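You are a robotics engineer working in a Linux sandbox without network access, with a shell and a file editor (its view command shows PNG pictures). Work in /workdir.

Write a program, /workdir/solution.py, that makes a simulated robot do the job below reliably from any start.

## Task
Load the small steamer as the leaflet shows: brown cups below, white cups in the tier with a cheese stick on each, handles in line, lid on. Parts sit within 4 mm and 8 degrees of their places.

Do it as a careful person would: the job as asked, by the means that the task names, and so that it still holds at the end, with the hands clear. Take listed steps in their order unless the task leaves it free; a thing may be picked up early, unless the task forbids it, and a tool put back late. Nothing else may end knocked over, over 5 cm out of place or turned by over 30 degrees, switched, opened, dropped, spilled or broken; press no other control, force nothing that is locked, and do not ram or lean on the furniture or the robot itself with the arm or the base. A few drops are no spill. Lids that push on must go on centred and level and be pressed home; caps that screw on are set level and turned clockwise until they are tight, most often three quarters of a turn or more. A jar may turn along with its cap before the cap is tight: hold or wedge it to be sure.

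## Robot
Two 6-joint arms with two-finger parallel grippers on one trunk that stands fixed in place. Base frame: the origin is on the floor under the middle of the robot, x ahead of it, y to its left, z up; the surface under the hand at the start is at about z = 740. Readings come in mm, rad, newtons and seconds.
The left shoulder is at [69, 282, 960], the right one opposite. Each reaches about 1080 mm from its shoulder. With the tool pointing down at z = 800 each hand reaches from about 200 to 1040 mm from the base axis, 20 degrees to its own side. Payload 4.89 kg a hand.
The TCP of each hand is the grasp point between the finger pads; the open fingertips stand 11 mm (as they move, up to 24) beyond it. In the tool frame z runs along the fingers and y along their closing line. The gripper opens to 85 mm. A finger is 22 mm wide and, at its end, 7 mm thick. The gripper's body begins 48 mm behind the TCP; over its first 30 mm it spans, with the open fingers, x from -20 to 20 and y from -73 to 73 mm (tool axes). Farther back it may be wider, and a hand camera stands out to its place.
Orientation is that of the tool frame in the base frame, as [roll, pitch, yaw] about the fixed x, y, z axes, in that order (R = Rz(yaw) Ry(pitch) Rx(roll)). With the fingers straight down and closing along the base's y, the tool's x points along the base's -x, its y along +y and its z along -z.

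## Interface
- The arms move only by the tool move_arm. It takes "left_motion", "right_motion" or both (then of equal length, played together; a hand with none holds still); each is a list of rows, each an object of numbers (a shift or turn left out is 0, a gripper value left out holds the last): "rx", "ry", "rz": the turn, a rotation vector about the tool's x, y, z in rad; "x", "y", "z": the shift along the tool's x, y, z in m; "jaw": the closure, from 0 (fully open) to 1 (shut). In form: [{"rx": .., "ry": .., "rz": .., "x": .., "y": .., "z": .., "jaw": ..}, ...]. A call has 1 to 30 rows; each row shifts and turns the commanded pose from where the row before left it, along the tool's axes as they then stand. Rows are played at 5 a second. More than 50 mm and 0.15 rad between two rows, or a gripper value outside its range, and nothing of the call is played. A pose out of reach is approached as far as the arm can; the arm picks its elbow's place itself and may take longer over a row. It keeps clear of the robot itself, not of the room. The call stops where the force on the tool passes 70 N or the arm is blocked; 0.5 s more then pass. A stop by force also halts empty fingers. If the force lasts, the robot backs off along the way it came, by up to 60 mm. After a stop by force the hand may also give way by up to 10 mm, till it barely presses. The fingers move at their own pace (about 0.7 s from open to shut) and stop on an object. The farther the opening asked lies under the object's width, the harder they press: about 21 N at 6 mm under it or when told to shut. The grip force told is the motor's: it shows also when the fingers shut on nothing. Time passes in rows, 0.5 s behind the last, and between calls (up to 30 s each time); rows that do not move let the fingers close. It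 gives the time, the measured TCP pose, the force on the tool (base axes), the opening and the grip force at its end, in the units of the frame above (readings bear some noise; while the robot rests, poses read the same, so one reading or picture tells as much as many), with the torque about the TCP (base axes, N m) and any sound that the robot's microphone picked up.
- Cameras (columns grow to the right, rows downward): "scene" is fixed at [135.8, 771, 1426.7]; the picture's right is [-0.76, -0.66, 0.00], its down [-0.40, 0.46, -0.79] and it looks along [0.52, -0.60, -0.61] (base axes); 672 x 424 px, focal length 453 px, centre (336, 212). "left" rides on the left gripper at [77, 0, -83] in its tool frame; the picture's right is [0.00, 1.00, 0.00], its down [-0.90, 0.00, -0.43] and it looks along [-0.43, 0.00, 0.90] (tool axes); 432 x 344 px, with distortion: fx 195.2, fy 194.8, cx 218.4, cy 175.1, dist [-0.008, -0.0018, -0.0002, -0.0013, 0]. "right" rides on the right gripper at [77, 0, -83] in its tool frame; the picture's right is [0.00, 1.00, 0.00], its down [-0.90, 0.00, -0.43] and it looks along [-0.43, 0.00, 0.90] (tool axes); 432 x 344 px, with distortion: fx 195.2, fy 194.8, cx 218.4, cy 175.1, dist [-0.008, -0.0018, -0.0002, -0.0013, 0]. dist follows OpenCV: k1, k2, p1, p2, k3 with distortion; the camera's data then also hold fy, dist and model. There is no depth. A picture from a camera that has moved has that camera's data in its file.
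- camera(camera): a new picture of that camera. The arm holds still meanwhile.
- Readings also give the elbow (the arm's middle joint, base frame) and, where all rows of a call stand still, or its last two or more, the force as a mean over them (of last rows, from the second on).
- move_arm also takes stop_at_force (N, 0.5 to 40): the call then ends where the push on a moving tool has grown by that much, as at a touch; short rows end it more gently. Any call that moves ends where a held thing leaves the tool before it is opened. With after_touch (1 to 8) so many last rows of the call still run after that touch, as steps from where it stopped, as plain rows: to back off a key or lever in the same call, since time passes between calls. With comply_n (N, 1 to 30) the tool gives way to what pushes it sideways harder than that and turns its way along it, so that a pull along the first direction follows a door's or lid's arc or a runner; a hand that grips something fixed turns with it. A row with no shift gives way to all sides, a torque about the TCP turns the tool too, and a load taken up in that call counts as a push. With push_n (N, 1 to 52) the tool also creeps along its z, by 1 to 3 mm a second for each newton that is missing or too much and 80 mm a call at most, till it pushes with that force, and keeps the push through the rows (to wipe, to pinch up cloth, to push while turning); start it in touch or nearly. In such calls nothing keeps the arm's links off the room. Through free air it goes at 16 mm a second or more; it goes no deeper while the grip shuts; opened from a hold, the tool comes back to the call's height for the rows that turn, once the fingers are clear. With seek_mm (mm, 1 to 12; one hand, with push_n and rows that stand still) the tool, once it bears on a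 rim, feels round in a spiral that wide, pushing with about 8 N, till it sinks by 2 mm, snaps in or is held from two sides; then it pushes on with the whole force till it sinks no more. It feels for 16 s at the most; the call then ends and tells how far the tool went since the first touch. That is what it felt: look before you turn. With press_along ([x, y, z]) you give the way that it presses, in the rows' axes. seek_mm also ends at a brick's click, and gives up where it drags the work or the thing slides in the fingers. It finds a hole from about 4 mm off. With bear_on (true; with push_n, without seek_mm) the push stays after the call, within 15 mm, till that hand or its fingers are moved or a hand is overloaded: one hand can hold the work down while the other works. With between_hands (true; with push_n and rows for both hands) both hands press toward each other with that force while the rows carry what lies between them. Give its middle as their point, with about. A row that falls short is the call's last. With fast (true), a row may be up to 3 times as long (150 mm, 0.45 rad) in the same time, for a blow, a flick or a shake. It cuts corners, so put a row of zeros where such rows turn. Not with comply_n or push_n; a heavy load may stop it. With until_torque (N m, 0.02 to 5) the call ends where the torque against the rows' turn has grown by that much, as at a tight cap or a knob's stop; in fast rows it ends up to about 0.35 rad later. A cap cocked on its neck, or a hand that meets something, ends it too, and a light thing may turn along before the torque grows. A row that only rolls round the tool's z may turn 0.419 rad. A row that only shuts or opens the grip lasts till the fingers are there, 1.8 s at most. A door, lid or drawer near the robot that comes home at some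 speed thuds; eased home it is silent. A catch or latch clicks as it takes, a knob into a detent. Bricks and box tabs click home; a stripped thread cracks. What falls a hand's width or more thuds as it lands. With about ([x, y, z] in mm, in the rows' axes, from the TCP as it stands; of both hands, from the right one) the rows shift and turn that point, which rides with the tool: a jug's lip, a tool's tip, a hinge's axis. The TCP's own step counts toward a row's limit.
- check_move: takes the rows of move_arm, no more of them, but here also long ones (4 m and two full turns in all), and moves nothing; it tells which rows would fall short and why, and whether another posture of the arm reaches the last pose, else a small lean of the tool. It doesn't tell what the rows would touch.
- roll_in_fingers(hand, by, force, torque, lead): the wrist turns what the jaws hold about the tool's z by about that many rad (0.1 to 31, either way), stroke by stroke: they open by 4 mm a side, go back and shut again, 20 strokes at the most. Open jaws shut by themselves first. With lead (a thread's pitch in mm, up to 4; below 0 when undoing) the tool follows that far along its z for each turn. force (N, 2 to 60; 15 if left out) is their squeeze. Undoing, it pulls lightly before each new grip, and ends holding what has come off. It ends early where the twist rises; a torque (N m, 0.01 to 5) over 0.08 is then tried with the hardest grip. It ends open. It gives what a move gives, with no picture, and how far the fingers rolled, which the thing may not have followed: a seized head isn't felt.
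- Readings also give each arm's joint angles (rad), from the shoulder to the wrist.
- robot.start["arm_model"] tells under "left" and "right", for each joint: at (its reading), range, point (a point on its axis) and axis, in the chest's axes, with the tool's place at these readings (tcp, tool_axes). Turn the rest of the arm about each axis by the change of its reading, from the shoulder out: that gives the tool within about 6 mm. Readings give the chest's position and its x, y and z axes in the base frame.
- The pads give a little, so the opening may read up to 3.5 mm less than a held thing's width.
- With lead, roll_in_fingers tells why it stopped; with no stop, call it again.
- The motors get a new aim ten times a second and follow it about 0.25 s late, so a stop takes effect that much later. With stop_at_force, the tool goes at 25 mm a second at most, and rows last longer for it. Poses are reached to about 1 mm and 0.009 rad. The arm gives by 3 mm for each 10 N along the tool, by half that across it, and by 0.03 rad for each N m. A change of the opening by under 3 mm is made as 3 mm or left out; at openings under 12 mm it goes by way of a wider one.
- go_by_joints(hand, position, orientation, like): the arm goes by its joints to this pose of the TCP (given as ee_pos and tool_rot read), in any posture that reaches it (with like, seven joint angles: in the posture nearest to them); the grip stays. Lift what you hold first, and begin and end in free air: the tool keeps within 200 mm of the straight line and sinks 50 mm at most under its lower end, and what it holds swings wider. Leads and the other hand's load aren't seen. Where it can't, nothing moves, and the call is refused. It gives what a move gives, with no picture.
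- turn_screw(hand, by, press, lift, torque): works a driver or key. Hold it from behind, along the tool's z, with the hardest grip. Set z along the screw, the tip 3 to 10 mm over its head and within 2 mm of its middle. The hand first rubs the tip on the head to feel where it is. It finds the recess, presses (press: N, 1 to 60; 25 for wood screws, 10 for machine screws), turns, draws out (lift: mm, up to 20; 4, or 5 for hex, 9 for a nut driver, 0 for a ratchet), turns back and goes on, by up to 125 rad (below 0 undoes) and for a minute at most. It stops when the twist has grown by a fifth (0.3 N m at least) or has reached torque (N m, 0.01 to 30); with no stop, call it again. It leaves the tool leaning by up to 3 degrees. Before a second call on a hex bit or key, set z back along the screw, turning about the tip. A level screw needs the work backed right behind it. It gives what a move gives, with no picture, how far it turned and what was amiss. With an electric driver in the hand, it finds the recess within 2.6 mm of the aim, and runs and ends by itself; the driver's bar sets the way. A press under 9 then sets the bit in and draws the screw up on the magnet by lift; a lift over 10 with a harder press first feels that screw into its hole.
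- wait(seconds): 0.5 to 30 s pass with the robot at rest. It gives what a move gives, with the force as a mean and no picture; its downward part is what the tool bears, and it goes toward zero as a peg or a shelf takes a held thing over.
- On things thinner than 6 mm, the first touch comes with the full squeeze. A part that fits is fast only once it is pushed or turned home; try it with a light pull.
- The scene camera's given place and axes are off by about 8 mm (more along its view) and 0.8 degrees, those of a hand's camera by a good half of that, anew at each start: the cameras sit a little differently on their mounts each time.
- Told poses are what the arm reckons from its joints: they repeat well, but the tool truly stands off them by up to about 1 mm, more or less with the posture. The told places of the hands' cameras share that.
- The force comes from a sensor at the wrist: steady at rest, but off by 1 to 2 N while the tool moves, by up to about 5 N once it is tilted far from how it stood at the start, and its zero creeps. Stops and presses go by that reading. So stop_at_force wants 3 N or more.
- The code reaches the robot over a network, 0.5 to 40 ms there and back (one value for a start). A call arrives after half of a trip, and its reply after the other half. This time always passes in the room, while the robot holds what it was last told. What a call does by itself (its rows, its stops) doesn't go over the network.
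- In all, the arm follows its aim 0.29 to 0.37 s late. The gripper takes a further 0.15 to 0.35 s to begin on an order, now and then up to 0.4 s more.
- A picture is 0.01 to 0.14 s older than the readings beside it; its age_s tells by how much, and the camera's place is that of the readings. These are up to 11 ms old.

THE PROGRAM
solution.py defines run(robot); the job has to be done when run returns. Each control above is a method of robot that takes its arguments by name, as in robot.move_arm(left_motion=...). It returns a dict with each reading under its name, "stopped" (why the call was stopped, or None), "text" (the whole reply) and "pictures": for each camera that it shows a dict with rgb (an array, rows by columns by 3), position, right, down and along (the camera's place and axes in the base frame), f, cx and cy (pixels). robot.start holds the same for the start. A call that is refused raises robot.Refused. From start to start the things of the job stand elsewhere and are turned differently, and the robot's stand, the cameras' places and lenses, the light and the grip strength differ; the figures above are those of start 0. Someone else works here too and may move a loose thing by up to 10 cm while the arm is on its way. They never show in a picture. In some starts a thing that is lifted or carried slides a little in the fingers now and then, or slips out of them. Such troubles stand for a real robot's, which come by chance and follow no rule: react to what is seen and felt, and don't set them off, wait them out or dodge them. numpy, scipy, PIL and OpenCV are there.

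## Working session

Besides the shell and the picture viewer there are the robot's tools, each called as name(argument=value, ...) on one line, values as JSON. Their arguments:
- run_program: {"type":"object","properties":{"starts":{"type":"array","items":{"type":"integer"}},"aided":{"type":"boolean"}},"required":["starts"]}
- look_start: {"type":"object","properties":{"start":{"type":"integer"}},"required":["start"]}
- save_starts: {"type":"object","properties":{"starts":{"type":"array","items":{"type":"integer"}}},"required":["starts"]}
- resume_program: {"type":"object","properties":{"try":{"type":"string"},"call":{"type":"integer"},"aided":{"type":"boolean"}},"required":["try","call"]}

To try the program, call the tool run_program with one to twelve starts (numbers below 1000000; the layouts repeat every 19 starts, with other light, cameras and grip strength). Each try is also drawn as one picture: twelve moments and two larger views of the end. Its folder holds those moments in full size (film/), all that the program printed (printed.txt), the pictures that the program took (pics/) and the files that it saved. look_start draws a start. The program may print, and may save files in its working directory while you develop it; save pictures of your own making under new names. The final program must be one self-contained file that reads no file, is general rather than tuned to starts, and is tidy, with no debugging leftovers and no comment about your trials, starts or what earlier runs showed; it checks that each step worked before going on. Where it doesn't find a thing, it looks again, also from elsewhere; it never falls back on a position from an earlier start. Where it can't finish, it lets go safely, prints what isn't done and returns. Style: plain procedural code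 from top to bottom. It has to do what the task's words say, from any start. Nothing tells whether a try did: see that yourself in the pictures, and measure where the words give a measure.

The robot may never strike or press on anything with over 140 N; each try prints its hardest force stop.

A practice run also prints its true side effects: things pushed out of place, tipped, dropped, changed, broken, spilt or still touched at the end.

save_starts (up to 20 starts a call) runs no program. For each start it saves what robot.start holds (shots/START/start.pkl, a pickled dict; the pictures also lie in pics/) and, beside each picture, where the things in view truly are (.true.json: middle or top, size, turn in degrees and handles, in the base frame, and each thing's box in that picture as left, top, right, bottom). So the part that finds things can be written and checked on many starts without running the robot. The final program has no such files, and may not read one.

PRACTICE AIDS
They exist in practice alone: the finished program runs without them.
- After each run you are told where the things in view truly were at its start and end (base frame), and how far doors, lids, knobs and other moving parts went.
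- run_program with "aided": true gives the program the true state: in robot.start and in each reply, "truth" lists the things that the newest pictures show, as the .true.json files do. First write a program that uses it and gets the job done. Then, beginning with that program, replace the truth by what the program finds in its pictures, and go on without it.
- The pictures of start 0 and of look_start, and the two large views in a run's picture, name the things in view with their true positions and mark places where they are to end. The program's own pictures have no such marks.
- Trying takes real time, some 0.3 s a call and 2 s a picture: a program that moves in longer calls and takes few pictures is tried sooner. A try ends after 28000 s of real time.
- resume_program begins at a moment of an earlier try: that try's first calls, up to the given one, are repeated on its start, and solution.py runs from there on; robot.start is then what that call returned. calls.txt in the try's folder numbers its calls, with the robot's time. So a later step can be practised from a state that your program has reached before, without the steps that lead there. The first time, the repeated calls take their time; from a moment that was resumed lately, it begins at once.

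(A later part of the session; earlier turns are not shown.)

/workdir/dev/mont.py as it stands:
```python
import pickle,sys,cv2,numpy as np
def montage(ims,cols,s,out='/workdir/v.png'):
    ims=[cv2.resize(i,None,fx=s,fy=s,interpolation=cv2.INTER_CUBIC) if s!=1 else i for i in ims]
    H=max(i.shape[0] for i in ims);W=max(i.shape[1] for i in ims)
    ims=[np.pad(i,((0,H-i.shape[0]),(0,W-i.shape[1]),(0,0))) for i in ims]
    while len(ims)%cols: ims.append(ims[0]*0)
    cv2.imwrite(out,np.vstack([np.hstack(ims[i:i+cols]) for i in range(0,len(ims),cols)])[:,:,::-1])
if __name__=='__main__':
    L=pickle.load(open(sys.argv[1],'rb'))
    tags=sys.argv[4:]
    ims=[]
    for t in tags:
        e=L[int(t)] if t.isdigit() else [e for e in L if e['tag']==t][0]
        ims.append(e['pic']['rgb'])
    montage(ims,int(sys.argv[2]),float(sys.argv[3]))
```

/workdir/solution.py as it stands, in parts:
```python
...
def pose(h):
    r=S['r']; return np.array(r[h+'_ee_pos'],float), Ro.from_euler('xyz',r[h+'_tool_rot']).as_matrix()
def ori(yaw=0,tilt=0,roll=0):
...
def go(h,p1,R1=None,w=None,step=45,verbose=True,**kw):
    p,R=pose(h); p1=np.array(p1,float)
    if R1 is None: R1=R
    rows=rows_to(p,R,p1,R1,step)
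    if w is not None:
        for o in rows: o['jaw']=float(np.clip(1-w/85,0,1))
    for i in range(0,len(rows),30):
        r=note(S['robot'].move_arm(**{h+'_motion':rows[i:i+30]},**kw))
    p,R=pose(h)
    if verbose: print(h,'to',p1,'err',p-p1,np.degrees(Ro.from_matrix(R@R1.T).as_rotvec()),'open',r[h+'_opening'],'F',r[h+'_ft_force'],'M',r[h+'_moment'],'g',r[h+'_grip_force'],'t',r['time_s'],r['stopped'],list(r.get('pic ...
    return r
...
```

View /workdir/v.png

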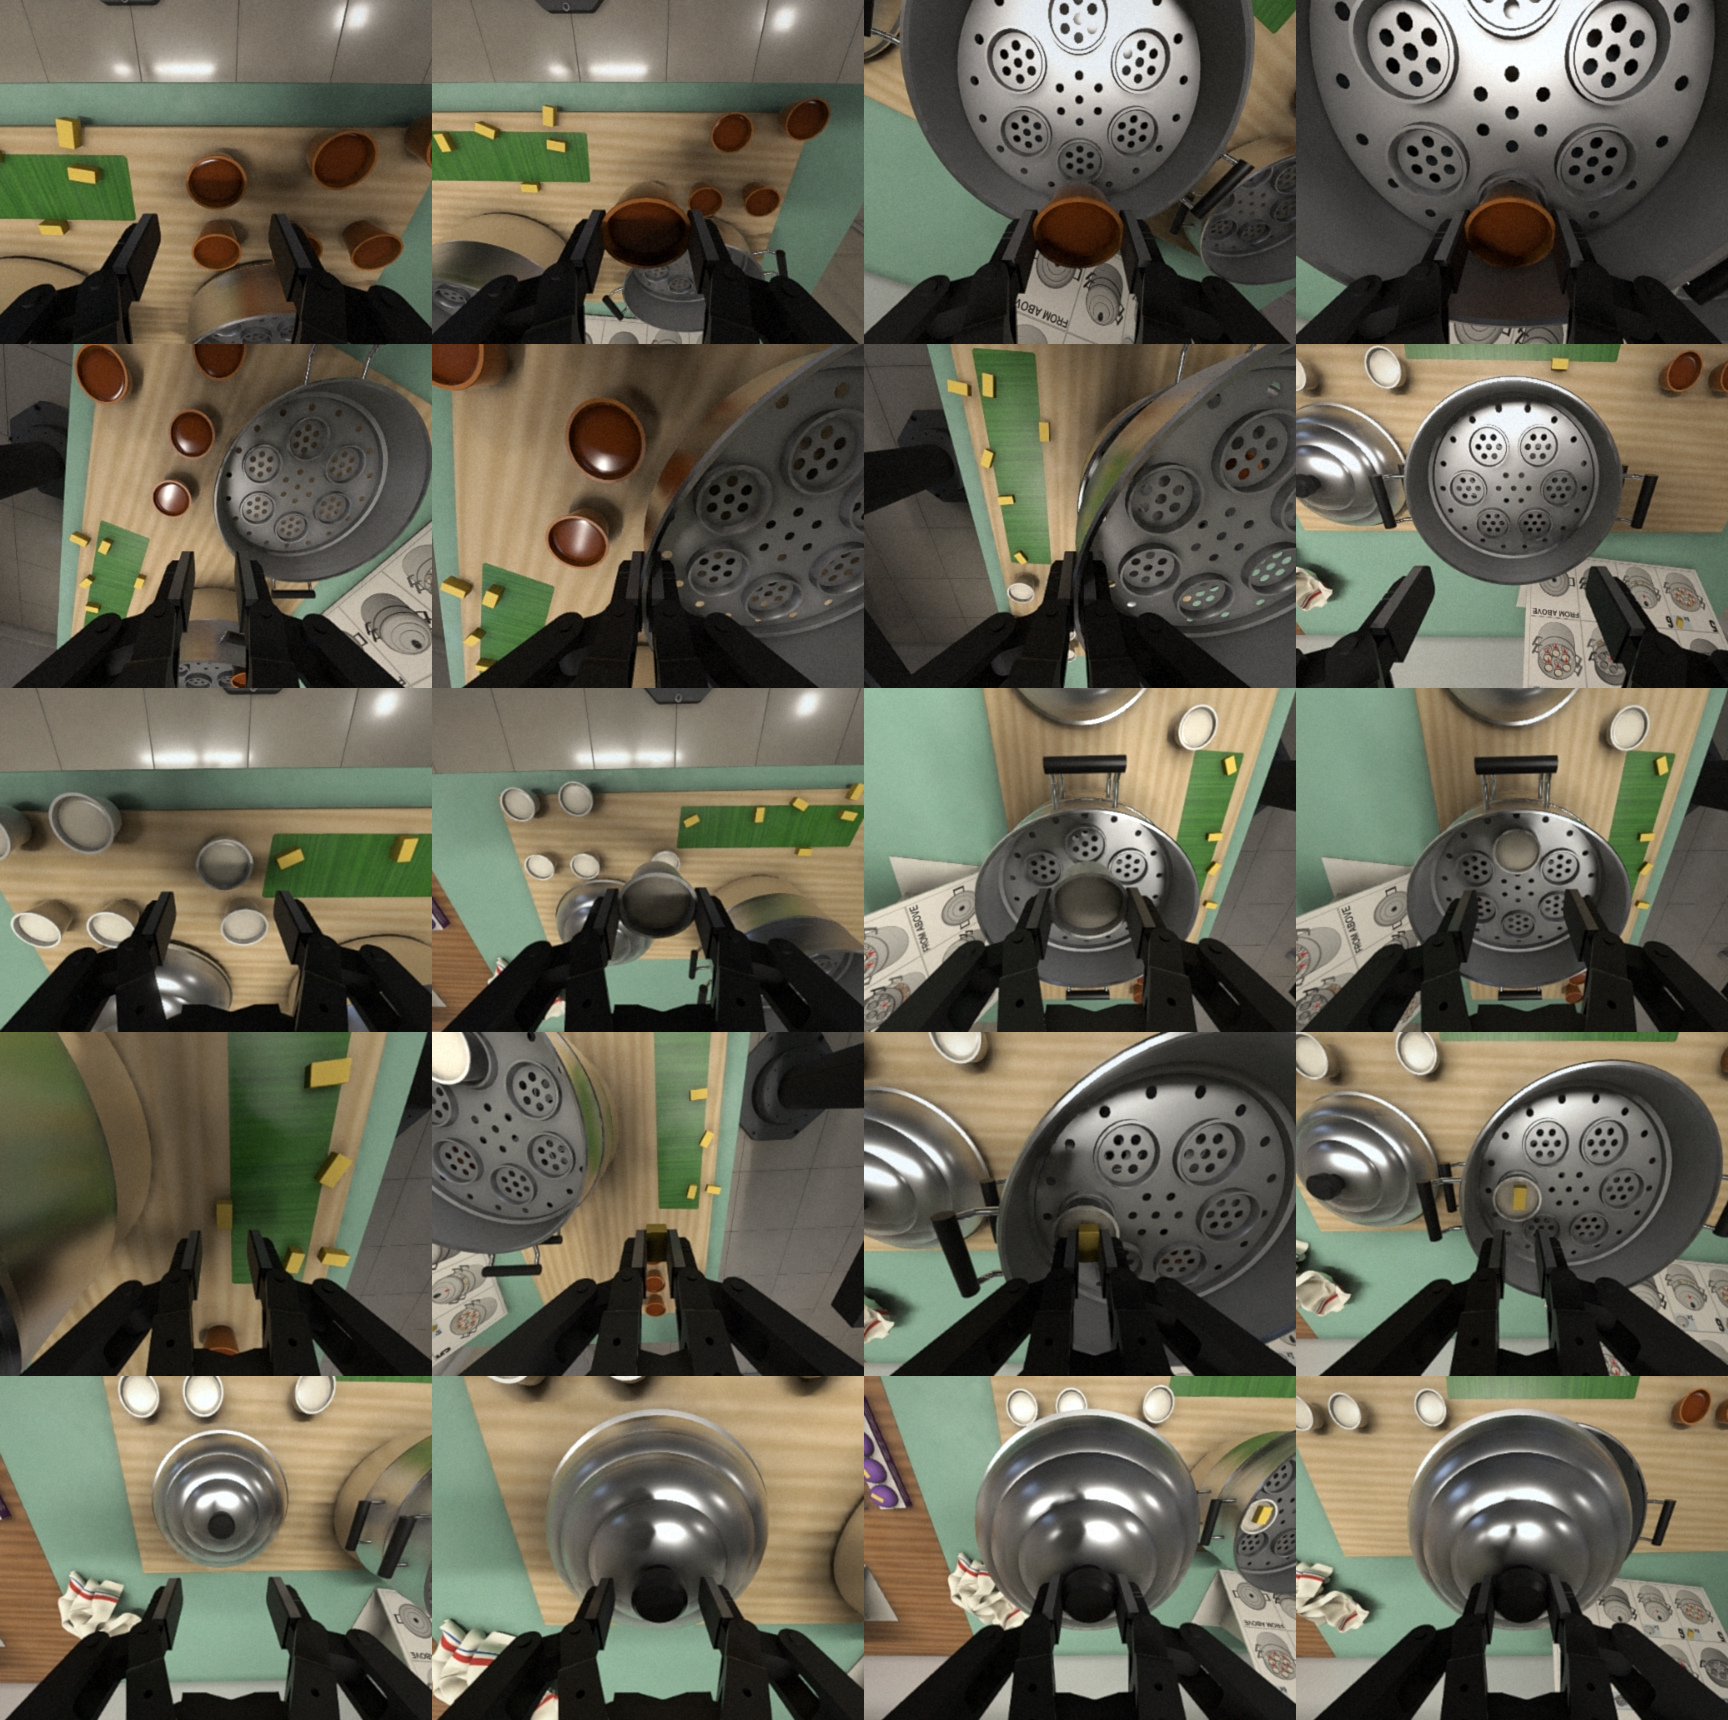

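```bash
mkdir -p /workdir/src; cd /workdir; cat > src/a_head.py <<'E'
"""Load the small steamer in the leaflet's order.

Six brown cups go into the rings of the pot, the tier goes on with its handles in line, six white cups go into
its rings, a cheese stick is laid on each of them along the circle of cups, and the lid goes on.

Lengths are in mm and angles in degrees. A thing is a dict of its kind, its origin p and its axes R. The origin
is the middle of its foot, or for the pot and the tier the middle of the perforated plate.
"""
from types import SimpleNamespace

import cv2
import numpy as np
from scipy.optimize import least_squares, minimize
from scipy.spatial.transform import Rotation

HANDS = ("left", "right")
X, Y, Z = np.eye(3)

# The robot.
ARM_REACH = 808.0
ARM_OFFSET = {"left": -134.0, "right": 134.0}
WRIST_LINK, WRIST_TO_TCP = 100.0, 242.0
ROLL_LIMIT = 171.0
FULL_OPENING = 85.0

# The things.
TABLE_Z = 740.0
BOARD_HALF, BOARD_THICKNESS = np.array([200.0, 460.0]), 12.0
PLATE_HEIGHT = {"pot": 69.6, "tier": 3.6}
RIM_OVER_PLATE = {"pot": 55.4, "tier": 62.4}
TIER_OVER_POT = 49.0
RIM_RADIUS, HANDLE_RADIUS, SEAT_RADIUS = 110.5, 142.0, 60.0
CUP_HEIGHT, CUP_RIM, CUP_MOUTH, CUP_FOOT, BATTER_HEIGHT = 30.0, 24.3, 22.1, 18.5, 25.0
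CUP_LYING_TILT = 81.0
STICK_SIZE = np.array([13.0, 24.0, 11.0])
LID_RADIUS, LID_SKIRT, LID_HEIGHT = 111.0, 8.0, 109.0
KNOB_RADIUS, KNOB_MIDDLE = 16.5, 101.0

state = SimpleNamespace()


class Trouble(Exception):
    """A step did not work out."""


# ---------------------------------------------------------------- geometry

def turn(axis, degrees):
    """Rotation matrix, or a stack of them, about a unit axis."""
    return Rotation.from_rotvec(np.multiply.outer(np.radians(degrees), axis)).as_matrix()


def circle(radius, degrees, z=0.0):
    a = np.radians(degrees)
    return np.stack(np.broadcast_arrays(radius * np.cos(a), radius * np.sin(a), z), -1)


def heading(v):
    return np.degrees(np.arctan2(v[..., 1], v[..., 0]))


def wrap(degrees, period=360.0):
    return (degrees + period / 2) % period - period / 2


def length(v):
    return np.linalg.norm(v, axis=-1)


def gap(a, b):
    """Distance as seen from above."""
    return length(np.asarray(a)[..., :2] - np.asarray(b)[..., :2])


def swing(a, b):
    """Rotation vector that takes the unit vector a to b by the shortest way."""
    axis = np.cross(a, b)
    return axis * np.arctan2(length(axis), a @ b) / max(length(axis), 1e-9)


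def placed(points, p, R):
    """Points of a body at one pose, or at a stack of poses."""
    return np.asarray(p)[..., None, :] + points @ np.swapaxes(R, -1, -2)


def thing(kind, p, R):
    return {"kind": kind, "p": np.array(p, float), "R": np.array(R, float)}


def yaw_of(item):
    return heading(item["R"][:, 0])


def tilt_of(item):
    return np.degrees(np.arccos(np.clip(item["R"][2, 2], -1, 1)))


def pointing_down(yaw, tilt):
    """Tool axes with a level closing line; a positive tilt lowers the camera."""
    return turn(Z, yaw) @ turn(Y, -np.asarray(tilt)) @ np.diag([-1.0, 1.0, -1.0])


def board_distance(points):
    """Distance outside the board's outline as seen from above; negative within it."""
    local = (np.asarray(points) - state.board["p"]) @ state.board["R"]
    return (abs(local[..., :2]) - BOARD_HALF).max(-1)


# ---------------------------------------------------------------- reach and clearance

def arm_posture(hand, p, R):
    """How far the arm is stretched, its wrist roll and where its wrist joints are, for tool poses."""
    wrist = p - WRIST_TO_TCP * R[..., 2]
    out = wrist - state.shoulder[hand]
    plane = heading(out) - np.degrees(np.arcsin(np.clip(ARM_OFFSET[hand] / length(out[..., :2]), -1, 1)))
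    across = circle(1.0, plane + 90)
    link = np.cross(R[..., 2], across)
    link /= length(link)[..., None]
    inner = wrist - WRIST_LINK * link
    forearm_end = inner - ARM_OFFSET[hand] * across
    roll = np.degrees(np.arctan2((link * R[..., 1]).sum(-1), -(link * R[..., 0]).sum(-1)))
    return length(forearm_end - state.shoulder[hand]), roll, np.stack([inner, forearm_end], -2)


def reachable(hand, p, R, spare=0.0):
    stretch, roll, _ = arm_posture(hand, p, R)
    return (stretch < ARM_REACH - spare) & (stretch > 220) & (abs(roll) < ROLL_LIMIT - spare / 2)


def fingertip(opening):
    """How far the fingertips stand beyond the TCP; the fingers' links carry them forward as they close."""
    return 11 + 0.92 * (np.sqrt(57.15 ** 2 - (opening / 2 - 4.9) ** 2) - 43)


def hand_balls(opening):
    """The hand as balls (x, y, z, radius) in the tool frame."""
    tip, half = fingertip(opening), opening / 2
    bend = np.arccos((half - 4.9) / 57.15) - 0.853
    knuckle = np.array([30.6 + 31.8 * np.cos(bend - 0.13), -83.4 + 31.8 * np.sin(bend - 0.13)])
    joint = np.array([half + 25, tip - 51])
    finger = [(x, half + 6, z, 1) for x in (-10, -5, 0, 5, 10) for z in np.linspace(tip - 1, tip - 37, 7)]
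    for a, b, x, radius in (((half + 8, tip - 43), joint, 7, 7), (joint, knuckle, 7, 8),
                            ((half + 8, tip - 45), (13, -77), 13, 7)):
        finger += [(side * x, y, z, radius) for y, z in np.linspace(a, b, 4) for side in (-1, 1)]
    body = [(0, 0, -98, 38), (0, 0, -130, 40), (0, 0, -165, 42), (0, 0, -205, 50), (0, 0, -242, 60),
            (82, 0, -94, 22), (58, 0, -112, 12), (-46, 0, -103, 25)]
    return np.vstack([finger, np.array(finger) * [1, -1, 1, 1], body])


def outline(item):
    """A thing as upright rings (x, y, radius, half width, top); a ring of radius 0 is a solid post."""
    kind, p, R = item["kind"], item["p"], item["R"]
    x, y, z = p
    if kind in RIM_OVER_PLATE:
        top = z + RIM_OVER_PLATE[kind]
        handles = [(side * r, t, 0) for side in (-1, 1) for r in (122, HANDLE_RADIUS) for t in (-26, -9, 9, 26)]
        return ([(x, y, RIM_RADIUS - 2, 2, top), (x, y, 0, RIM_RADIUS, z + 3)]
                + [(*h[:2], 0, 10, top - 4) for h in placed(np.array(handles), p, R)])
    if kind == "lid":
        steps = ((LID_RADIUS, 30), (100, 48), (82, 64), (58, 77), (30, 81), (KNOB_RADIUS, LID_HEIGHT))
        return [(x, y, 0, radius, z + top) for radius, top in steps]
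    if kind == "stick":
        return [(*q[:2], 0, 8, q[2] + 6) for q in placed(np.array([[0, -6, 5.5], [0, 6, 5.5]]), p, R)]
    middle = p + R[:, 2] * CUP_HEIGHT / 2
    lean = np.sin(np.radians(tilt_of(item)))
    return [(*middle[:2], 0, CUP_RIM + 4 * lean, middle[2] + CUP_HEIGHT / 2 + 12 * lean)]


def obstacles(without=None):
    rings = [(0, 0, 0, 1e5, state.table)]
    for item in state.things:
        if item is not without:
            rings += outline(item)
    return np.array(rings, float)


def balls_at(hand, p, R, balls):
    """Middles and radii of the hand's balls and of the wrist joints at a stack of tool poses."""
    centres = np.concatenate([placed(balls[:, :3], p, R), arm_posture(hand, p, R)[2]], -2)
    return centres, np.append(balls[:, 3], [62, 62])


def beside(centres, rings):
    """Distance of each point from each ring as seen from above."""
    away = np.hypot(centres[..., 0, None] - rings[:, 0], centres[..., 1, None] - rings[:, 1])
    return abs(away - rings[:, 2]) - rings[:, 3]


def clearance(hand, p, R, opening, rings):
    """Least room around the hand at each of a stack of tool poses, and on the way straight down to it."""
    centres, radii = balls_at(hand, p, R, hand_balls(opening))
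    side = np.concatenate([beside(centres, rings), board_distance(centres)[..., None]], -1)
    over = centres[..., 2, None] - np.append(rings[:, 4], state.board["p"][2])
    room = np.where((side > 0) & (over > 0), np.hypot(side, over), np.maximum(side, over))
    return (room.min(-1) - radii).min(-1)


# ---------------------------------------------------------------- moving

def tool_pose(hand):
    axes = Rotation.from_euler("xyz", state.reading[hand + "_tool_rot"]).as_matrix()
    return np.array(state.reading[hand + "_ee_pos"], float), axes


def opening_of(hand):
    return state.reading[hand + "_opening"]


def move_through(hand, poses, step=45.0, opening=None, **options):
    """Move along straight lines through the poses. Returns why the robot stopped early, or None."""
    p, R = tool_pose(hand)
    rows = []
    for to_p, to_R in poses:
        twist = Rotation.from_matrix(R.T @ to_R).as_rotvec()
        count = int(max(length(to_p - p) / step, length(twist) / 0.145)) + 1
        for _ in range(count):
            shift = R.T @ (to_p - p) / count / 1000
            rows.append(dict(zip(("x", "y", "z", "rx", "ry", "rz"), map(float, [*shift, *twist / count]))))
            R = R @ Rotation.from_rotvec(twist / count).as_matrix()
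        p = to_p
    if opening is not None:
        rows[0]["jaw"] = float(np.clip(1 - opening / FULL_OPENING, 0, 1))
    for first in range(0, len(rows), 30):
        state.reading = state.robot.move_arm(**{hand + "_motion": rows[first:first + 30]}, **options)
        if state.reading["stopped"]:
            return state.reading["stopped"]
    return None


def set_opening(hand, opening):
    row = {"jaw": float(np.clip(1 - opening / FULL_OPENING, 0, 1))}
    state.reading = state.robot.move_arm(**{hand + "_motion": [row]})


def route(hand, start, goal, balls, rings, axis):
    """Poses that lead from start to goal above everything, or None.

    The hand twists about the given axis, which rides with it, so that a load that is upright stays so.
    """
    (p0, R0), (p1, R1) = start, goal
    lean = swing(axis, R1 @ R0.T @ axis)
    rest = Rotation.from_rotvec(lean).inv() * Rotation.from_matrix(R1 @ R0.T)
    short = np.degrees(rest.as_rotvec() @ axis)
    inward = circle(1.0, heading(state.shoulder[hand] - (p0 + p1) / 2))
    floor = state.board["p"][2] + (LID_HEIGHT + 15 if gap(p0, p1) > 60 else 0)
    for bulge in (0, 60, 120, 200):
        for twist in (short, short - np.copysign(360, short)):
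            steps = int(max((gap(p0, p1) + 2 * bulge) / 35, (abs(twist) + np.degrees(length(lean))) / 8)) + 2
            s = np.linspace(0, 1, steps)
            R = Rotation.from_rotvec(np.outer(s, lean)).as_matrix() @ turn(axis, s * twist) @ R0
            p = p0 + np.outer(s, p1 - p0) + np.outer(np.sin(np.pi * s) * bulge, inward)
            centres, radii = balls_at(hand, p, R, balls)
            near = beside(centres, rings) < radii[:, None] + 25
            tops = np.maximum(np.where(near, rings[:, 4] + 15, 0).max(-1), floor)
            needed = p[:, 2] + (tops + radii - centres[..., 2]).max(-1)
            needed = np.max([needed, np.append(needed[1:], 0), np.append(0, needed[:-1])], 0)
            p[:, 2] = np.maximum(p[:, 2], needed)
            roll = arm_posture(hand, p, R)[1]
            if reachable(hand, p, R)[1:].all() and abs(np.diff(roll)).max() < 90:
                return list(zip(p, R))
    return None


def travel(hand, p, R, opening=None, load=None):
    """Go up, across and down to a pose; load is the held thing, in the tool frame."""
    start = tool_pose(hand)
    balls = hand_balls(max(opening_of(hand), opening or 0))
    if load:
        balls = np.vstack([balls, load_balls(load)])
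    rings = obstacles()
    rings[:, 3] += rings[:, 2]
    rings[:, 2] = 0
    poses = route(hand, start, (p, R), balls, rings, start[1] @ (load["R"][:, 2] if load else Z))
    if poses is None:
        raise Trouble(f"the {hand} hand has no way to {np.round(p)}")
    step = 36.0 if load else 48.0
    stopped = poses[0][0][2] > start[0][2] + 4 and move_through(hand, poses[:1], step)
    stopped = stopped or move_through(hand, poses[1:], step, opening)
    stopped = stopped or poses[-1][0][2] > p[2] + 1 and move_through(hand, [(p, R)], step)
    if stopped or length(tool_pose(hand)[0] - p) > 8:
        raise Trouble(f"the {hand} hand did not get to {np.round(p)}: {stopped}")


def load_balls(load):
    radius = {"tier": HANDLE_RADIUS, "lid": LID_RADIUS, "stick": 10.0}.get(load["kind"], CUP_RIM)
    disc = np.vstack([circle(radius * share, np.arange(0, 360, 20)) for share in (0.5, 1)])
    return np.column_stack([placed(disc, load["p"], load["R"]), np.full(len(disc), 4.0)])


def park(hand):
    place = state.shoulder[hand] + [340, -ARM_OFFSET[hand] * 0.6, 110]
    if length(tool_pose(hand)[0] - place) > 10:
        travel(hand, place, pointing_down(-ARM_OFFSET[hand] / 5, 0), FULL_OPENING)


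def use(hand):
    """Make room for one hand by parking the other."""
    park(HANDS[1 - HANDS.index(hand)])

E
cat > src/b_cam.py <<'E'

# ---------------------------------------------------------------- cameras

def told_mount(hand):
    """Place and axes of a hand's camera in the tool frame, as the robot tells them."""
    picture = state.robot.start["pictures"][hand]
    p, R = tool_pose(hand)
    axes = np.column_stack([picture["right"], picture["down"], picture["along"]])
    return R.T @ (picture["position"] - p), Rotation.from_matrix(R.T @ axes).as_matrix()


def snap(hand):
    """A picture with the tool's pose; "log" holds the logarithms of its colours."""
    picture = state.robot.camera(camera=hand)["pictures"][hand]
    p, R = tool_pose(hand)
    return {"hand": hand, "p": p, "R": R, "opening": opening_of(hand),
            "log": np.log(cv2.GaussianBlur(picture["rgb"].astype(np.float32), (0, 0), 0.6) + 8),
            "focal": np.array([picture["f"], picture.get("fy", picture["f"])]),
            "centre": np.array([picture["cx"], picture["cy"]]),
            "dist": np.array(picture.get("dist", np.zeros(5)), float)}


def camera_pose(shot):
    p, R = state.mount[shot["hand"]]
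    return shot["p"] + shot["R"] @ p, shot["R"] @ R


def project(shot, points):
    eye, axes = camera_pose(shot)
    q = (points - eye) @ axes
    depth = np.maximum(q[..., 2], 0.4 * length(q))
    x, y = q[..., 0] / depth, q[..., 1] / depth
    k1, k2, p1, p2, k3 = shot["dist"]
    r2 = x * x + y * y
    radial = 1 + r2 * (k1 + r2 * (k2 + r2 * k3))
    bent = [x * radial + 2 * p1 * x * y + p2 * (r2 + 2 * x * x), y * radial + p1 * (r2 + 2 * y * y) + 2 * p2 * x * y]
    return np.stack(bent, -1) * shot["focal"] + shot["centre"]


def on_level(shot, pixels, z):
    """Where the rays through pixels meet the level z."""
    eye, axes = camera_pose(shot)
    flat = (np.reshape(pixels, (-1, 1, 2)) - shot["centre"]) / shot["focal"]
    flat = cv2.undistortPoints(flat, np.eye(3), shot["dist"]).reshape(-1, 2)
    rays = np.column_stack([flat, np.ones(len(flat))]) @ axes.T
    return eye + rays * (z - eye[2]) / np.minimum(rays[:, 2:], -0.05)


def sample(shot, image, points, outside=None):
    """Values of an image at a table of points in space; beyond its edge the edge's values, or outside."""
    pixels = project(shot, points).astype(np.float32)
    border = cv2.BORDER_REPLICATE if outside is None else cv2.BORDER_CONSTANT
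    return cv2.remap(image, pixels, None, cv2.INTER_LINEAR, borderMode=border, borderValue=outside or 0)


def plane_grid(p, R, half, step):
    u = np.arange(-half, half + step / 2, step)
    return p + u[None, :, None] * R[:, 0] + u[:, None, None] * R[:, 1]


def unhidden(shot):
    """Mask of the pixels that the hand itself does not cover."""
    mask = np.ones(shot["log"].shape[:2], np.float32)
    tip, half = fingertip(shot["opening"]), shot["opening"] / 2
    boxes = [((-21, 21), (-40, 40), (-62, -48))]
    for side in (-1, 1):
        boxes.append(((-12, 12), (side * (half - 1), side * (half + 8)), (tip - 40, tip + 1)))
        boxes.append(((-21, 21), (side * (half - 1), side * (half + 33)), (-62, tip - 35)))
        boxes.append(((-21, 21), (side * 10, side * 72), (-70, tip - 55)))
    for box in boxes:
        corners = placed(np.array(np.meshgrid(*box)).reshape(3, -1).T, shot["p"], shot["R"])
        cv2.fillConvexPoly(mask, cv2.convexHull(project(shot, corners).astype(np.int32)), 0)
    return mask


def viewpoints(hand, target, distance):
    """Reachable, free tool poses from which the target shows above the fingers, and how steep each view is."""
    eye, axes = state.mount[hand]
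    lean, spin, aim = (a.ravel() for a in np.meshgrid(np.arange(-20.0, 51, 5), np.arange(-165.0, 166, 15), (12.0, 24.0)))
    out = heading(target - state.shoulder[hand]) - np.degrees(ARM_OFFSET[hand] / gap(target, state.shoulder[hand]))
    R = pointing_down(out, lean) @ turn(Z, spin)
    sight = (R @ axes @ turn(X, aim))[..., 2]
    p = target - distance * sight - R @ eye
    good = reachable(hand, p, R, 8) & (sight[:, 2] < -0.6)
    p, R, sight = p[good], R[good], sight[good]
    good = clearance(hand, p, R, FULL_OPENING, obstacles()) > 20
    return p[good], R[good], np.degrees(np.arccos(-sight[good, 2]))


def look_at(hand, target, distance, avoid=()):
    """Take a picture of a place from nearly straight above, with the hand turned unlike in the shots to avoid."""
    use(hand)
    p, R, slant = viewpoints(hand, target, distance)
    if len(p) == 0:
        raise Trouble(f"the {hand} hand cannot look at {np.round(target)}")
    cost = slant + 0.06 * abs(arm_posture(hand, p, R)[1] - arm_posture(hand, *tool_pose(hand))[1])
    if avoid:
        unlike = [np.degrees(Rotation.from_matrix(R @ shot["R"].T).magnitude()) for shot in avoid]
        cost -= np.min(unlike, 0)
    best = np.argmin(cost)
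    travel(hand, p[best], R[best], FULL_OPENING)
    return snap(hand)


# ---------------------------------------------------------------- the pot and the tier

SIX = np.arange(0.0, 360, 60)
HOLES = np.vstack([np.zeros(3), circle(20, SIX), circle(94, np.arange(0, 360, 20))]
                  + [np.vstack([seat, seat + circle(12.5, SIX)]) for seat in circle(SEAT_RADIUS, SIX)])


def spot_map(shot, grid, step):
    """How much each point of a grid looks like a hole: a round spot that is darker or redder than the metal."""
    patch = sample(shot, shot["log"], grid)
    spots = 0
    for channel in (-patch[..., 2], patch[..., 0] - patch[..., 2]):
        smooth = cv2.GaussianBlur(channel, (0, 0), 1.9 / step)
        xx, yy, xy = (cv2.Sobel(smooth, -1, *order) / step ** 2 for order in ((2, 0), (0, 2), (1, 1)))
        spots = spots + np.maximum(-(xx + yy) / 2 - np.hypot((xx - yy) / 2, xy), 0)
    return spots * sample(shot, unhidden(shot), grid, 0)


def search_plate(shot, kind, around, half):
    """Best match of the hole pattern on the level of a point, and its score; the yaw holds up to sixths of a turn."""
    step, size = 1.25, 78
    grid = plane_grid(around, np.eye(3), half + size * step, step)
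    spots = cv2.GaussianBlur(np.minimum(spot_map(shot, grid, step) / 0.05, 1), (0, 0), 0.8)
    spots -= cv2.GaussianBlur(spots, (0, 0), 5)
    best = (-np.inf, None)
    for yaw in np.arange(0, 60, 2.0):
        cells = np.round(HOLES @ turn(Z, yaw).T / step).astype(int) + size
        pattern = np.zeros((2 * size + 1, 2 * size + 1), np.float32)
        pattern[cells[:, 1], cells[:, 0]] = 1 / len(HOLES)
        _, score, _, (col, row) = cv2.minMaxLoc(cv2.matchTemplate(spots, pattern, cv2.TM_CCORR))
        if score > best[0]:
            best = (score, thing(kind, grid[row + size, col + size], turn(Z, yaw)))
    return best


def find_holes(shot, plate, within):
    """Numbers and pixels of the holes that show near where the plate's pose puts them."""
    step, half = 0.5, 106
    spots = spot_map(shot, plane_grid(plate["p"], plate["R"], half, step), step)
    reach, offsets = int(within / step), np.arange(-6, 7)
    numbers, found = [], []
    for number, (col, row) in enumerate(np.round((HOLES[:, :2] + half) / step).astype(int)):
        window = spots[row - reach:row + reach + 1, col - reach:col + reach + 1]
        peak = np.array(np.unravel_index(window.argmax(), window.shape)) - reach
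        if window.max() > 0.04 and abs(peak).max() < reach:
            row, col = row + peak[0], col + peak[1]
            weight = np.maximum(spots[row - 6:row + 7, col - 6:col + 7] - 0.3 * window.max(), 0)
            middle = np.array([weight.sum(0) @ offsets, weight.sum(1) @ offsets]) / weight.sum() + (col, row)
            numbers.append(number)
            found.append([*(middle * step - half), 0])
    return np.array(numbers, int), project(shot, placed(np.reshape(found, (-1, 3)), plate["p"], plate["R"]))


def shifted(item, change):
    """A thing moved by (x, y, z) and turned by a rotation vector in degrees."""
    return thing(item["kind"], item["p"] + change[:3], Rotation.from_rotvec(change[3:], True).as_matrix() @ item["R"])


def fit_plate(shot, plate, leeway):
    """The plate's pose from its holes, and the numbers of those that agree; leeway holds six spreads."""
    fitted, agreeing = plate, np.array([], int)
    for within in (5.0, 2.5):
        numbers, pixels = find_holes(shot, fitted, within)
        if len(numbers) < 6:
            return plate, numbers[:0]

        def misfit(change):
            moved = shifted(plate, change)
            return np.append(project(shot, placed(HOLES[numbers], moved["p"], moved["R"])) - pixels,
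                             0.4 * change / leeway)

        fit = least_squares(misfit, np.zeros(6), loss="soft_l1", f_scale=0.4)
        fitted = shifted(plate, fit.x)
        agreeing = numbers[length(fit.fun[:-6].reshape(-1, 2)) < 0.9]
    return fitted, agreeing


def line_up_with_handles(shots, plate):
    """Of the three ways to read the hole pattern, the one that has dark handles on its x axis."""
    bars = np.array([(side * HANDLE_RADIUS, t, RIM_OVER_PLATE[plate["kind"]] - 11)
                     for side in (-1, 1) for t in np.linspace(-24, 24, 9)])
    options = turn(Z, SIX[:3]) @ plate["R"]
    darkness = 0
    for shot in shots:
        light = shot["log"].mean(-1)
        on, inside, outside = (placed(bars * [scale, 1, 1], plate["p"], options) for scale in (1, 0.9, 1.1))
        around = np.minimum(sample(shot, light, inside), sample(shot, light, outside))
        seen = np.min([sample(shot, unhidden(shot), points, 0) for points in (on, inside, outside)], 0)
        darkness = darkness + (np.clip(around - sample(shot, light, on), -0.3, 1) * seen).mean(1)
    return thing(plate["kind"], plate["p"], options[np.argmax(darkness)])


def calibrate(hand, pot):
    """Fit the camera's true mount to views of the pot's plate from several sides; returns the pot's pose."""
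    told, shots, sightings = state.mount[hand], [], []
    for distance in (260, 210, 240, 200, 270, 220, 250, 230):
        shot = look_at(hand, pot["p"], distance, shots)
        shots.append(shot)
        guess = max((search_plate(shot, "pot", pot["p"] + dz * Z, 25) for dz in (-10, -5, 0, 5, 10)),
                    key=lambda match: match[0])[1]
        guess["R"] = turn(Z, yaw_of(pot) + wrap(yaw_of(guess) - yaw_of(pot), 60))
        plate, agreeing = fit_plate(shot, guess, np.array([10, 10, 10, 2, 2, 5]))
        if len(agreeing) >= 30:
            sightings.append((shot, *find_holes(shot, plate, 2.0)))
        if len(sightings) == 6:
            break
    if len(sightings) < 4:
        raise Trouble(f"the {hand} camera does not see the pot's plate well enough")

    def misfit(change):
        state.mount[hand] = (told[0] + change[:3], told[1] @ Rotation.from_rotvec(change[3:6], True).as_matrix())
        moved = shifted(pot, np.array([*change[6:9], 0, 0, change[9]]))
        errors = [project(shot, placed(HOLES[numbers], moved["p"], moved["R"])) - pixels
                  for shot, numbers, pixels in sightings]
        return np.vstack(errors).ravel()

    fit = least_squares(misfit, np.zeros(10), loss="soft_l1", f_scale=0.4)
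    if np.median(abs(misfit(fit.x))) > 0.5:
        state.mount[hand] = told
        raise Trouble(f"the {hand} camera's views of the pot do not agree")
    return line_up_with_handles(shots, shifted(pot, np.array([*fit.x[6:9], 0, 0, fit.x[9]])))

E
cat > dev/wrap.py <<'E'


# ======== development harness ========
import pickle as _pickle, time as _time, traceback as _tb
np.set_printoptions(precision=1, suppress=True, linewidth=200)
_LOG = []
_snap = snap
def snap(hand):
    import sys
    s = _snap(hand)
    f = sys._getframe(1); tag = f.f_code.co_name + '<' + f.f_back.f_code.co_name
    s['id'] = len(_LOG)
    e = {k: v for k, v in s.items() if k != 'log'}
    e.update(rgb=state.robot.last['pictures'][hand]['rgb'], truth=state.robot.last.get('truth'), tag=tag, t=state.reading['time_s'],
             call=state.robot.n, things=_pickle.loads(_pickle.dumps(state.things)), mount=dict(state.mount))
    _LOG.append(e)
    return s
class _Spy:
    def __init__(s, r): s.r = r; s.start = r.start; s.Refused = r.Refused; s.n = 0
    def __getattr__(s, k):
        f = getattr(s.r, k)
        def g(**kw):
            s.n += 1
            s.last = f(**kw); return s.last
        return g
_run = run
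def run(robot):
    try:
        _run(_Spy(robot))
    finally:
        print('cpu', round(_time.process_time(), 1))
        _pickle.dump(dict(shots=_LOG, state={k: v for k, v in vars(state).items() if k not in ('robot', 'reading')}), open('log.pkl', 'wb'))
E
cat > dev/x4.py <<'E'

def run(robot):
    state.robot, state.reading = robot, robot.start
    state.shoulder = {h: np.add(robot.start["arm_model"][h]["point"][0], robot.start["chest position"]) for h in HANDS}
    state.mount = {h: told_mount(h) for h in HANDS}
    state.table = TABLE_Z
    state.board = thing("board", [750, 0, TABLE_Z + BOARD_THICKNESS], np.eye(3))
    state.things = []
    shots = []
    for hand, ys in (("left", (400, 130)), ("right", (-400, -130))):
        for y in ys:
            shots.append(look_at(hand, np.array([730.0, y, 752]), 380))
    for kind in ("pot", "tier"):
        m = [search_plate(s, kind, np.array([800, s["p"][1], 752 + PLATE_HEIGHT[kind]]), 260) for s in shots]
        print(kind, [(round(a, 3), b["p"][:2]) for a, b in m])
        state.things.append(max(m, key=lambda a: a[0])[1])
    for hand in ("right", "left"):
        state.things[0] = calibrate(hand, state.things[0])
        print(hand, state.things[0]["p"], round(yaw_of(state.things[0]),1), state.mount[hand][0])
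    print([(t["centre"], t["yaw"]) for t in robot.start["truth"] if "pot" in t["name"]][:1])
E
cat src/a_head.py src/b_cam.py dev/x4.py dev/wrap.py > solution.py
```

```text
(no output)
```

run_program(starts=[6,9], aided=true)

```text
start 6: the program ran to its end; ended at 87 s after 36 calls; force stops 0; side effects: none; picture: runs/006_start6/film.png
truly, at the start (base frame, mm): small steamer pot middle [876.0, -22.0, 814.0], turned -90.0 degrees; small steamer tier middle [879.0, 293.0, 785.0], turned -68.0 degrees; small steamer lid middle [936.0, -316.0, 806.0], turned -86.0 degrees; brown batter cup middle [651.0, 223.0, 767.0], turned -90.0 degrees; white batter cup middle [712.0, -181.0, 767.0], turned -135.0 degrees; cheese stick middle [690.0, 147.0, 757.0], turned 65.0 degrees; brown batter cup middle [651.0, 303.0, 767.0], turned -90.0 degrees; white batter cup middle [581.0, -346.0, 761.0], turned 90.0 degrees; cheese stick middle [645.0, 160.0, 757.0], turned -142.0 degrees; brown batter cup middle [651.0, 383.0, 767.0], turned -90.0 degrees; white batter cup middle [665.0, -430.0, 767.0], turned -86.0 degrees; cheese stick middle [732.0, -25.0, 757.0], turned 97.0 degrees; brown batter cup middle [729.0, 223.0, 767.0], turned -90.0 degrees; white batter cup middle [612.0, -142.0, 767.0], turned 132.0 degrees; cheese stick middle [788.0, -324.0, 757.0], turned 108.0 degrees; brown batter cup middle [729.0, 303.0, 767.0], turned -90.0 degrees
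truly, at the end (base frame, mm): small steamer pot middle [876.0, -22.0, 814.0], turned -90.0 degrees; small steamer tier middle [879.0, 293.0, 785.0], turned -68.0 degrees; small steamer lid middle [936.0, -316.0, 806.0], turned -86.0 degrees; brown batter cup middle [651.0, 223.0, 767.0], turned -90.0 degrees; white batter cup middle [712.0, -181.0, 767.0], turned -135.0 degrees; cheese stick middle [690.0, 147.0, 757.0], turned 65.0 degrees; brown batter cup middle [651.0, 303.0, 767.0], turned -90.0 degrees; white batter cup middle [581.0, -346.0, 761.0], turned 90.0 degrees; cheese stick middle [645.0, 160.0, 757.0], turned -142.0 degrees; brown batter cup middle [651.0, 383.0, 767.0], turned -90.0 degrees; white batter cup middle [665.0, -430.0, 767.0], turned -86.0 degrees; cheese stick middle [732.0, -25.0, 757.0], turned 97.0 degrees; brown batter cup middle [729.0, 223.0, 767.0], turned -90.0 degrees; white batter cup middle [612.0, -142.0, 767.0], turned 132.0 degrees; cheese stick middle [788.0, -324.0, 757.0], turned 108.0 degrees; brown batter cup middle [729.0, 303.0, 767.0], turned -90.0 degrees
pot [(0.161, array([852.5, 311.2])), (0.622, array([878.8, -23.5])), (0.061, array([ 838.8, -629.8])), (0.761, array([875. , -17.8]))]
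tier [(0.729, array([880. , 292.4])), (0.493, array([883.8, 299. ])), (0.045, array([ 687.5, -181.1])), (0.147, array([908.8,   7.2]))]
right [876.1 -21.4 821.9] 90.6 [ 79.9  -2.8 -87.1]
left [876.1 -21.6 822.2] 90.2 [ 75.4   1.7 -76.2]
[([876.0, -22.0, 814.0], -90.0)]
cpu 5.0

start 9: the program ran to its end; ended at 89 s after 36 calls; force stops 0; side effects: none; picture: runs/006_start9/film.png
truly, at the start (base frame, mm): small steamer pot middle [926.0, 78.0, 814.0], turned -90.0 degrees; small steamer tier middle [929.0, 393.0, 785.0], turned -68.0 degrees; small steamer lid middle [929.0, -227.0, 806.0], turned -90.0 degrees; brown batter cup middle [704.0, 276.0, 767.0], turned 61.0 degrees; white batter cup middle [701.0, -167.0, 767.0], turned -90.0 degrees; cheese stick middle [723.0, 203.0, 757.0], turned -86.0 degrees; brown batter cup middle [683.0, 396.0, 767.0], turned 51.0 degrees; white batter cup middle [701.0, -247.0, 767.0], turned -90.0 degrees; cheese stick middle [761.0, 172.0, 757.0], turned 29.0 degrees; brown batter cup middle [701.0, 483.0, 767.0], turned -90.0 degrees; white batter cup middle [683.0, -343.0, 767.0], turned 56.0 degrees; cheese stick middle [780.0, -4.0, 757.0], turned 124.0 degrees; brown batter cup middle [779.0, 323.0, 767.0], turned -90.0 degrees; white batter cup middle [779.0, -167.0, 767.0], turned -90.0 degrees; cheese stick middle [778.0, -96.0, 757.0], turned 83.0 degrees; brown batter cup middle [760.0, 78.0, 767.0], turned 176.0 degrees
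truly, at the end (base frame, mm): small steamer pot middle [926.0, 78.0, 814.0], turned -90.0 degrees; small steamer tier middle [929.0, 393.0, 785.0], turned -68.0 degrees; small steamer lid middle [929.0, -227.0, 806.0], turned -90.0 degrees; brown batter cup middle [704.0, 276.0, 767.0], turned 61.0 degrees; white batter cup middle [701.0, -167.0, 767.0], turned -90.0 degrees; cheese stick middle [723.0, 203.0, 757.0], turned -86.0 degrees; brown batter cup middle [683.0, 396.0, 767.0], turned 51.0 degrees; white batter cup middle [701.0, -247.0, 767.0], turned -90.0 degrees; cheese stick middle [761.0, 172.0, 757.0], turned 29.0 degrees; brown batter cup middle [701.0, 483.0, 767.0], turned -90.0 degrees; white batter cup middle [683.0, -343.0, 767.0], turned 56.0 degrees; cheese stick middle [780.0, -4.0, 757.0], turned 124.0 degrees; brown batter cup middle [779.0, 323.0, 767.0], turned -90.0 degrees; white batter cup middle [779.0, -167.0, 767.0], turned -90.0 degrees; brown batter cup middle [760.0, 78.0, 767.0], turned 176.0 degrees; white batter cup middle [768.0, -251.0, 767.0], turned -167.0 degrees
pot [(0.107, array([908.8, 405.5])), (0.142, array([930. ,  72.2])), (0.069, array([ 783.8, -592.5])), (0.391, array([927.5,  84.8]))]
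tier [(0.251, array([933.8, 386.8])), (0.153, array([975. ,  59.7])), (0.069, array([ 803.8, -655. ])), (0.148, array([971.2, 132.3]))]
right [925.9  77.4 822.4] 90.2 [ 74.5  -1.4 -79.4]
left [926.7  77.6 821.1] 90.4 [ 69.6   4.7 -64.6]
[([926.0, 78.0, 814.0], -90.0)]
cpu 5.1
```

```bash
cd /workdir; cat > dev/off.py <<'E'
import pickle,sys,glob,os,numpy as np,cv2
sys.path.insert(0,'/workdir/dev')
from mont import montage
np.set_printoptions(precision=2,suppress=True,linewidth=200)
for _f in sorted(glob.glob('/workdir/src/*.py')): exec(compile(open(_f).read(),_f,'exec'),globals())
def load(run):
    d=pickle.load(open(f'/workdir/runs/{run}/log.pkl','rb'))
    vars(state).update(d['state'])
    for s in d['shots']: s['log']=np.log(cv2.GaussianBlur(s['rgb'].astype(np.float32),(0,0),0.6)+8)
    return d['shots']
E
cat > t6.py <<'E'
exec(open('/workdir/dev/off.py').read())
for run in ('006_start9','006_start6'):
  S=load(run); pot=state.things[0]
  for hand in HANDS:
    told=state.mount[hand]
    sg=[]
    for s in S:
        if s['hand']==hand and 'calib' in s['tag']:
            pl,ag=fit_plate(s,pot,np.array([10,10,10,2,2,5])); sg.append((s,*find_holes(s,pl,2.)))
    print(run,hand,[len(a[1]) for a in sg],[round(float(np.degrees(np.arccos(-a[0]['R'][2,2])))) for a in sg])
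    for free in (0,1):
        def mis(c):
            state.mount[hand]=(told[0]+c[:3],told[1]@Rotation.from_rotvec(c[3:6],True).as_matrix())
            m=shifted(pot,np.array([*c[6:9],0,0,c[9]]))
            return np.vstack([project(dict(s,focal=s['focal']*(1+free*c[10]/100),centre=s['centre']+free*c[11:13]),placed(HOLES[n],m['p'],m['R']))-px for s,n,px in sg]).ravel()
        f=least_squares(mis,np.zeros(13),loss='soft_l1',f_scale=.4); print('  ',free,np.median(abs(mis(f.x))).round(3),f.x,state.mount[hand][0])
    state.mount[hand]=told
ims=[]
for run in ('006_start9','006_start6'):
  S=load(run)
  for s in (S[1],S[3],S[-1]):
    im=s['rgb'].copy(); m=unhidden(s).astype(np.uint8)
    cv2.drawContours(im,cv2.findContours(1-m,cv2.RETR_LIST,cv2.CHAIN_APPROX_NONE)[0],-1,(255,0,0),1); ims.append(im)
montage(ims,3,1.2)
E
python3 t6.py
```

```text
006_start9 left [64, 58, 63, 54, 63, 60] [5, 15, 5, 20, 15, 10]
   0 0.153 [-0. -0.  0.  0.  0.  0.  0. -0. -0. -0.  0.  0.  0.] [ 69.61   4.67 -64.56]
   1 0.148 [ 0.09 -0.1  -0.23  0.16 -0.11  0.12  0.   -0.01 -0.04 -0.14  0.36 -0.29 -0.48] [ 69.7    4.57 -64.8 ]
006_start9 right [67, 60, 67, 59, 67, 63] [10, 30, 20, 25, 20, 15]
   0 0.163 [-0.05  0.01  0.01  0.01 -0.    0.   -0.85 -0.14  1.36 -0.21  0.    0.    0.  ] [ 74.48  -1.38 -79.43]
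   1 0.147 [-0.23 -0.1   2.52  0.4  -0.17  0.04 -0.73 -0.06  1.09 -0.28 -0.67 -0.64 -1.97] [ 74.29  -1.49 -76.91]
006_start6 left [64, 61, 64, 60, 65, 63] [5, 15, 5, 20, 10, 10]
   0 0.071 [ 0.  0. -0. -0. -0. -0.  0.  0.  0.  0.  0.  0.  0.] [ 75.44   1.7  -76.22]
   1 0.07 [ 0.05 -0.09  0.48  0.18 -0.27  0.22  0.01  0.01 -0.03 -0.28  0.02 -0.68 -0.81] [ 75.49   1.62 -75.74]
006_start6 right [62, 63, 63, 60, 65, 60] [0, 15, 0, 15, 10, 0]
   0 0.101 [-0.   -0.   -0.    0.    0.   -0.   -0.02  0.15 -0.32  0.41  0.    0.    0.  ] [ 79.86  -2.85 -87.1 ]
   1 0.101 [ 0.05 -0.05 -0.17  0.13 -0.26  0.29 -0.05  0.15 -0.35  0.06  0.24 -0.53 -0.36] [ 79.91  -2.9  -87.26]
```

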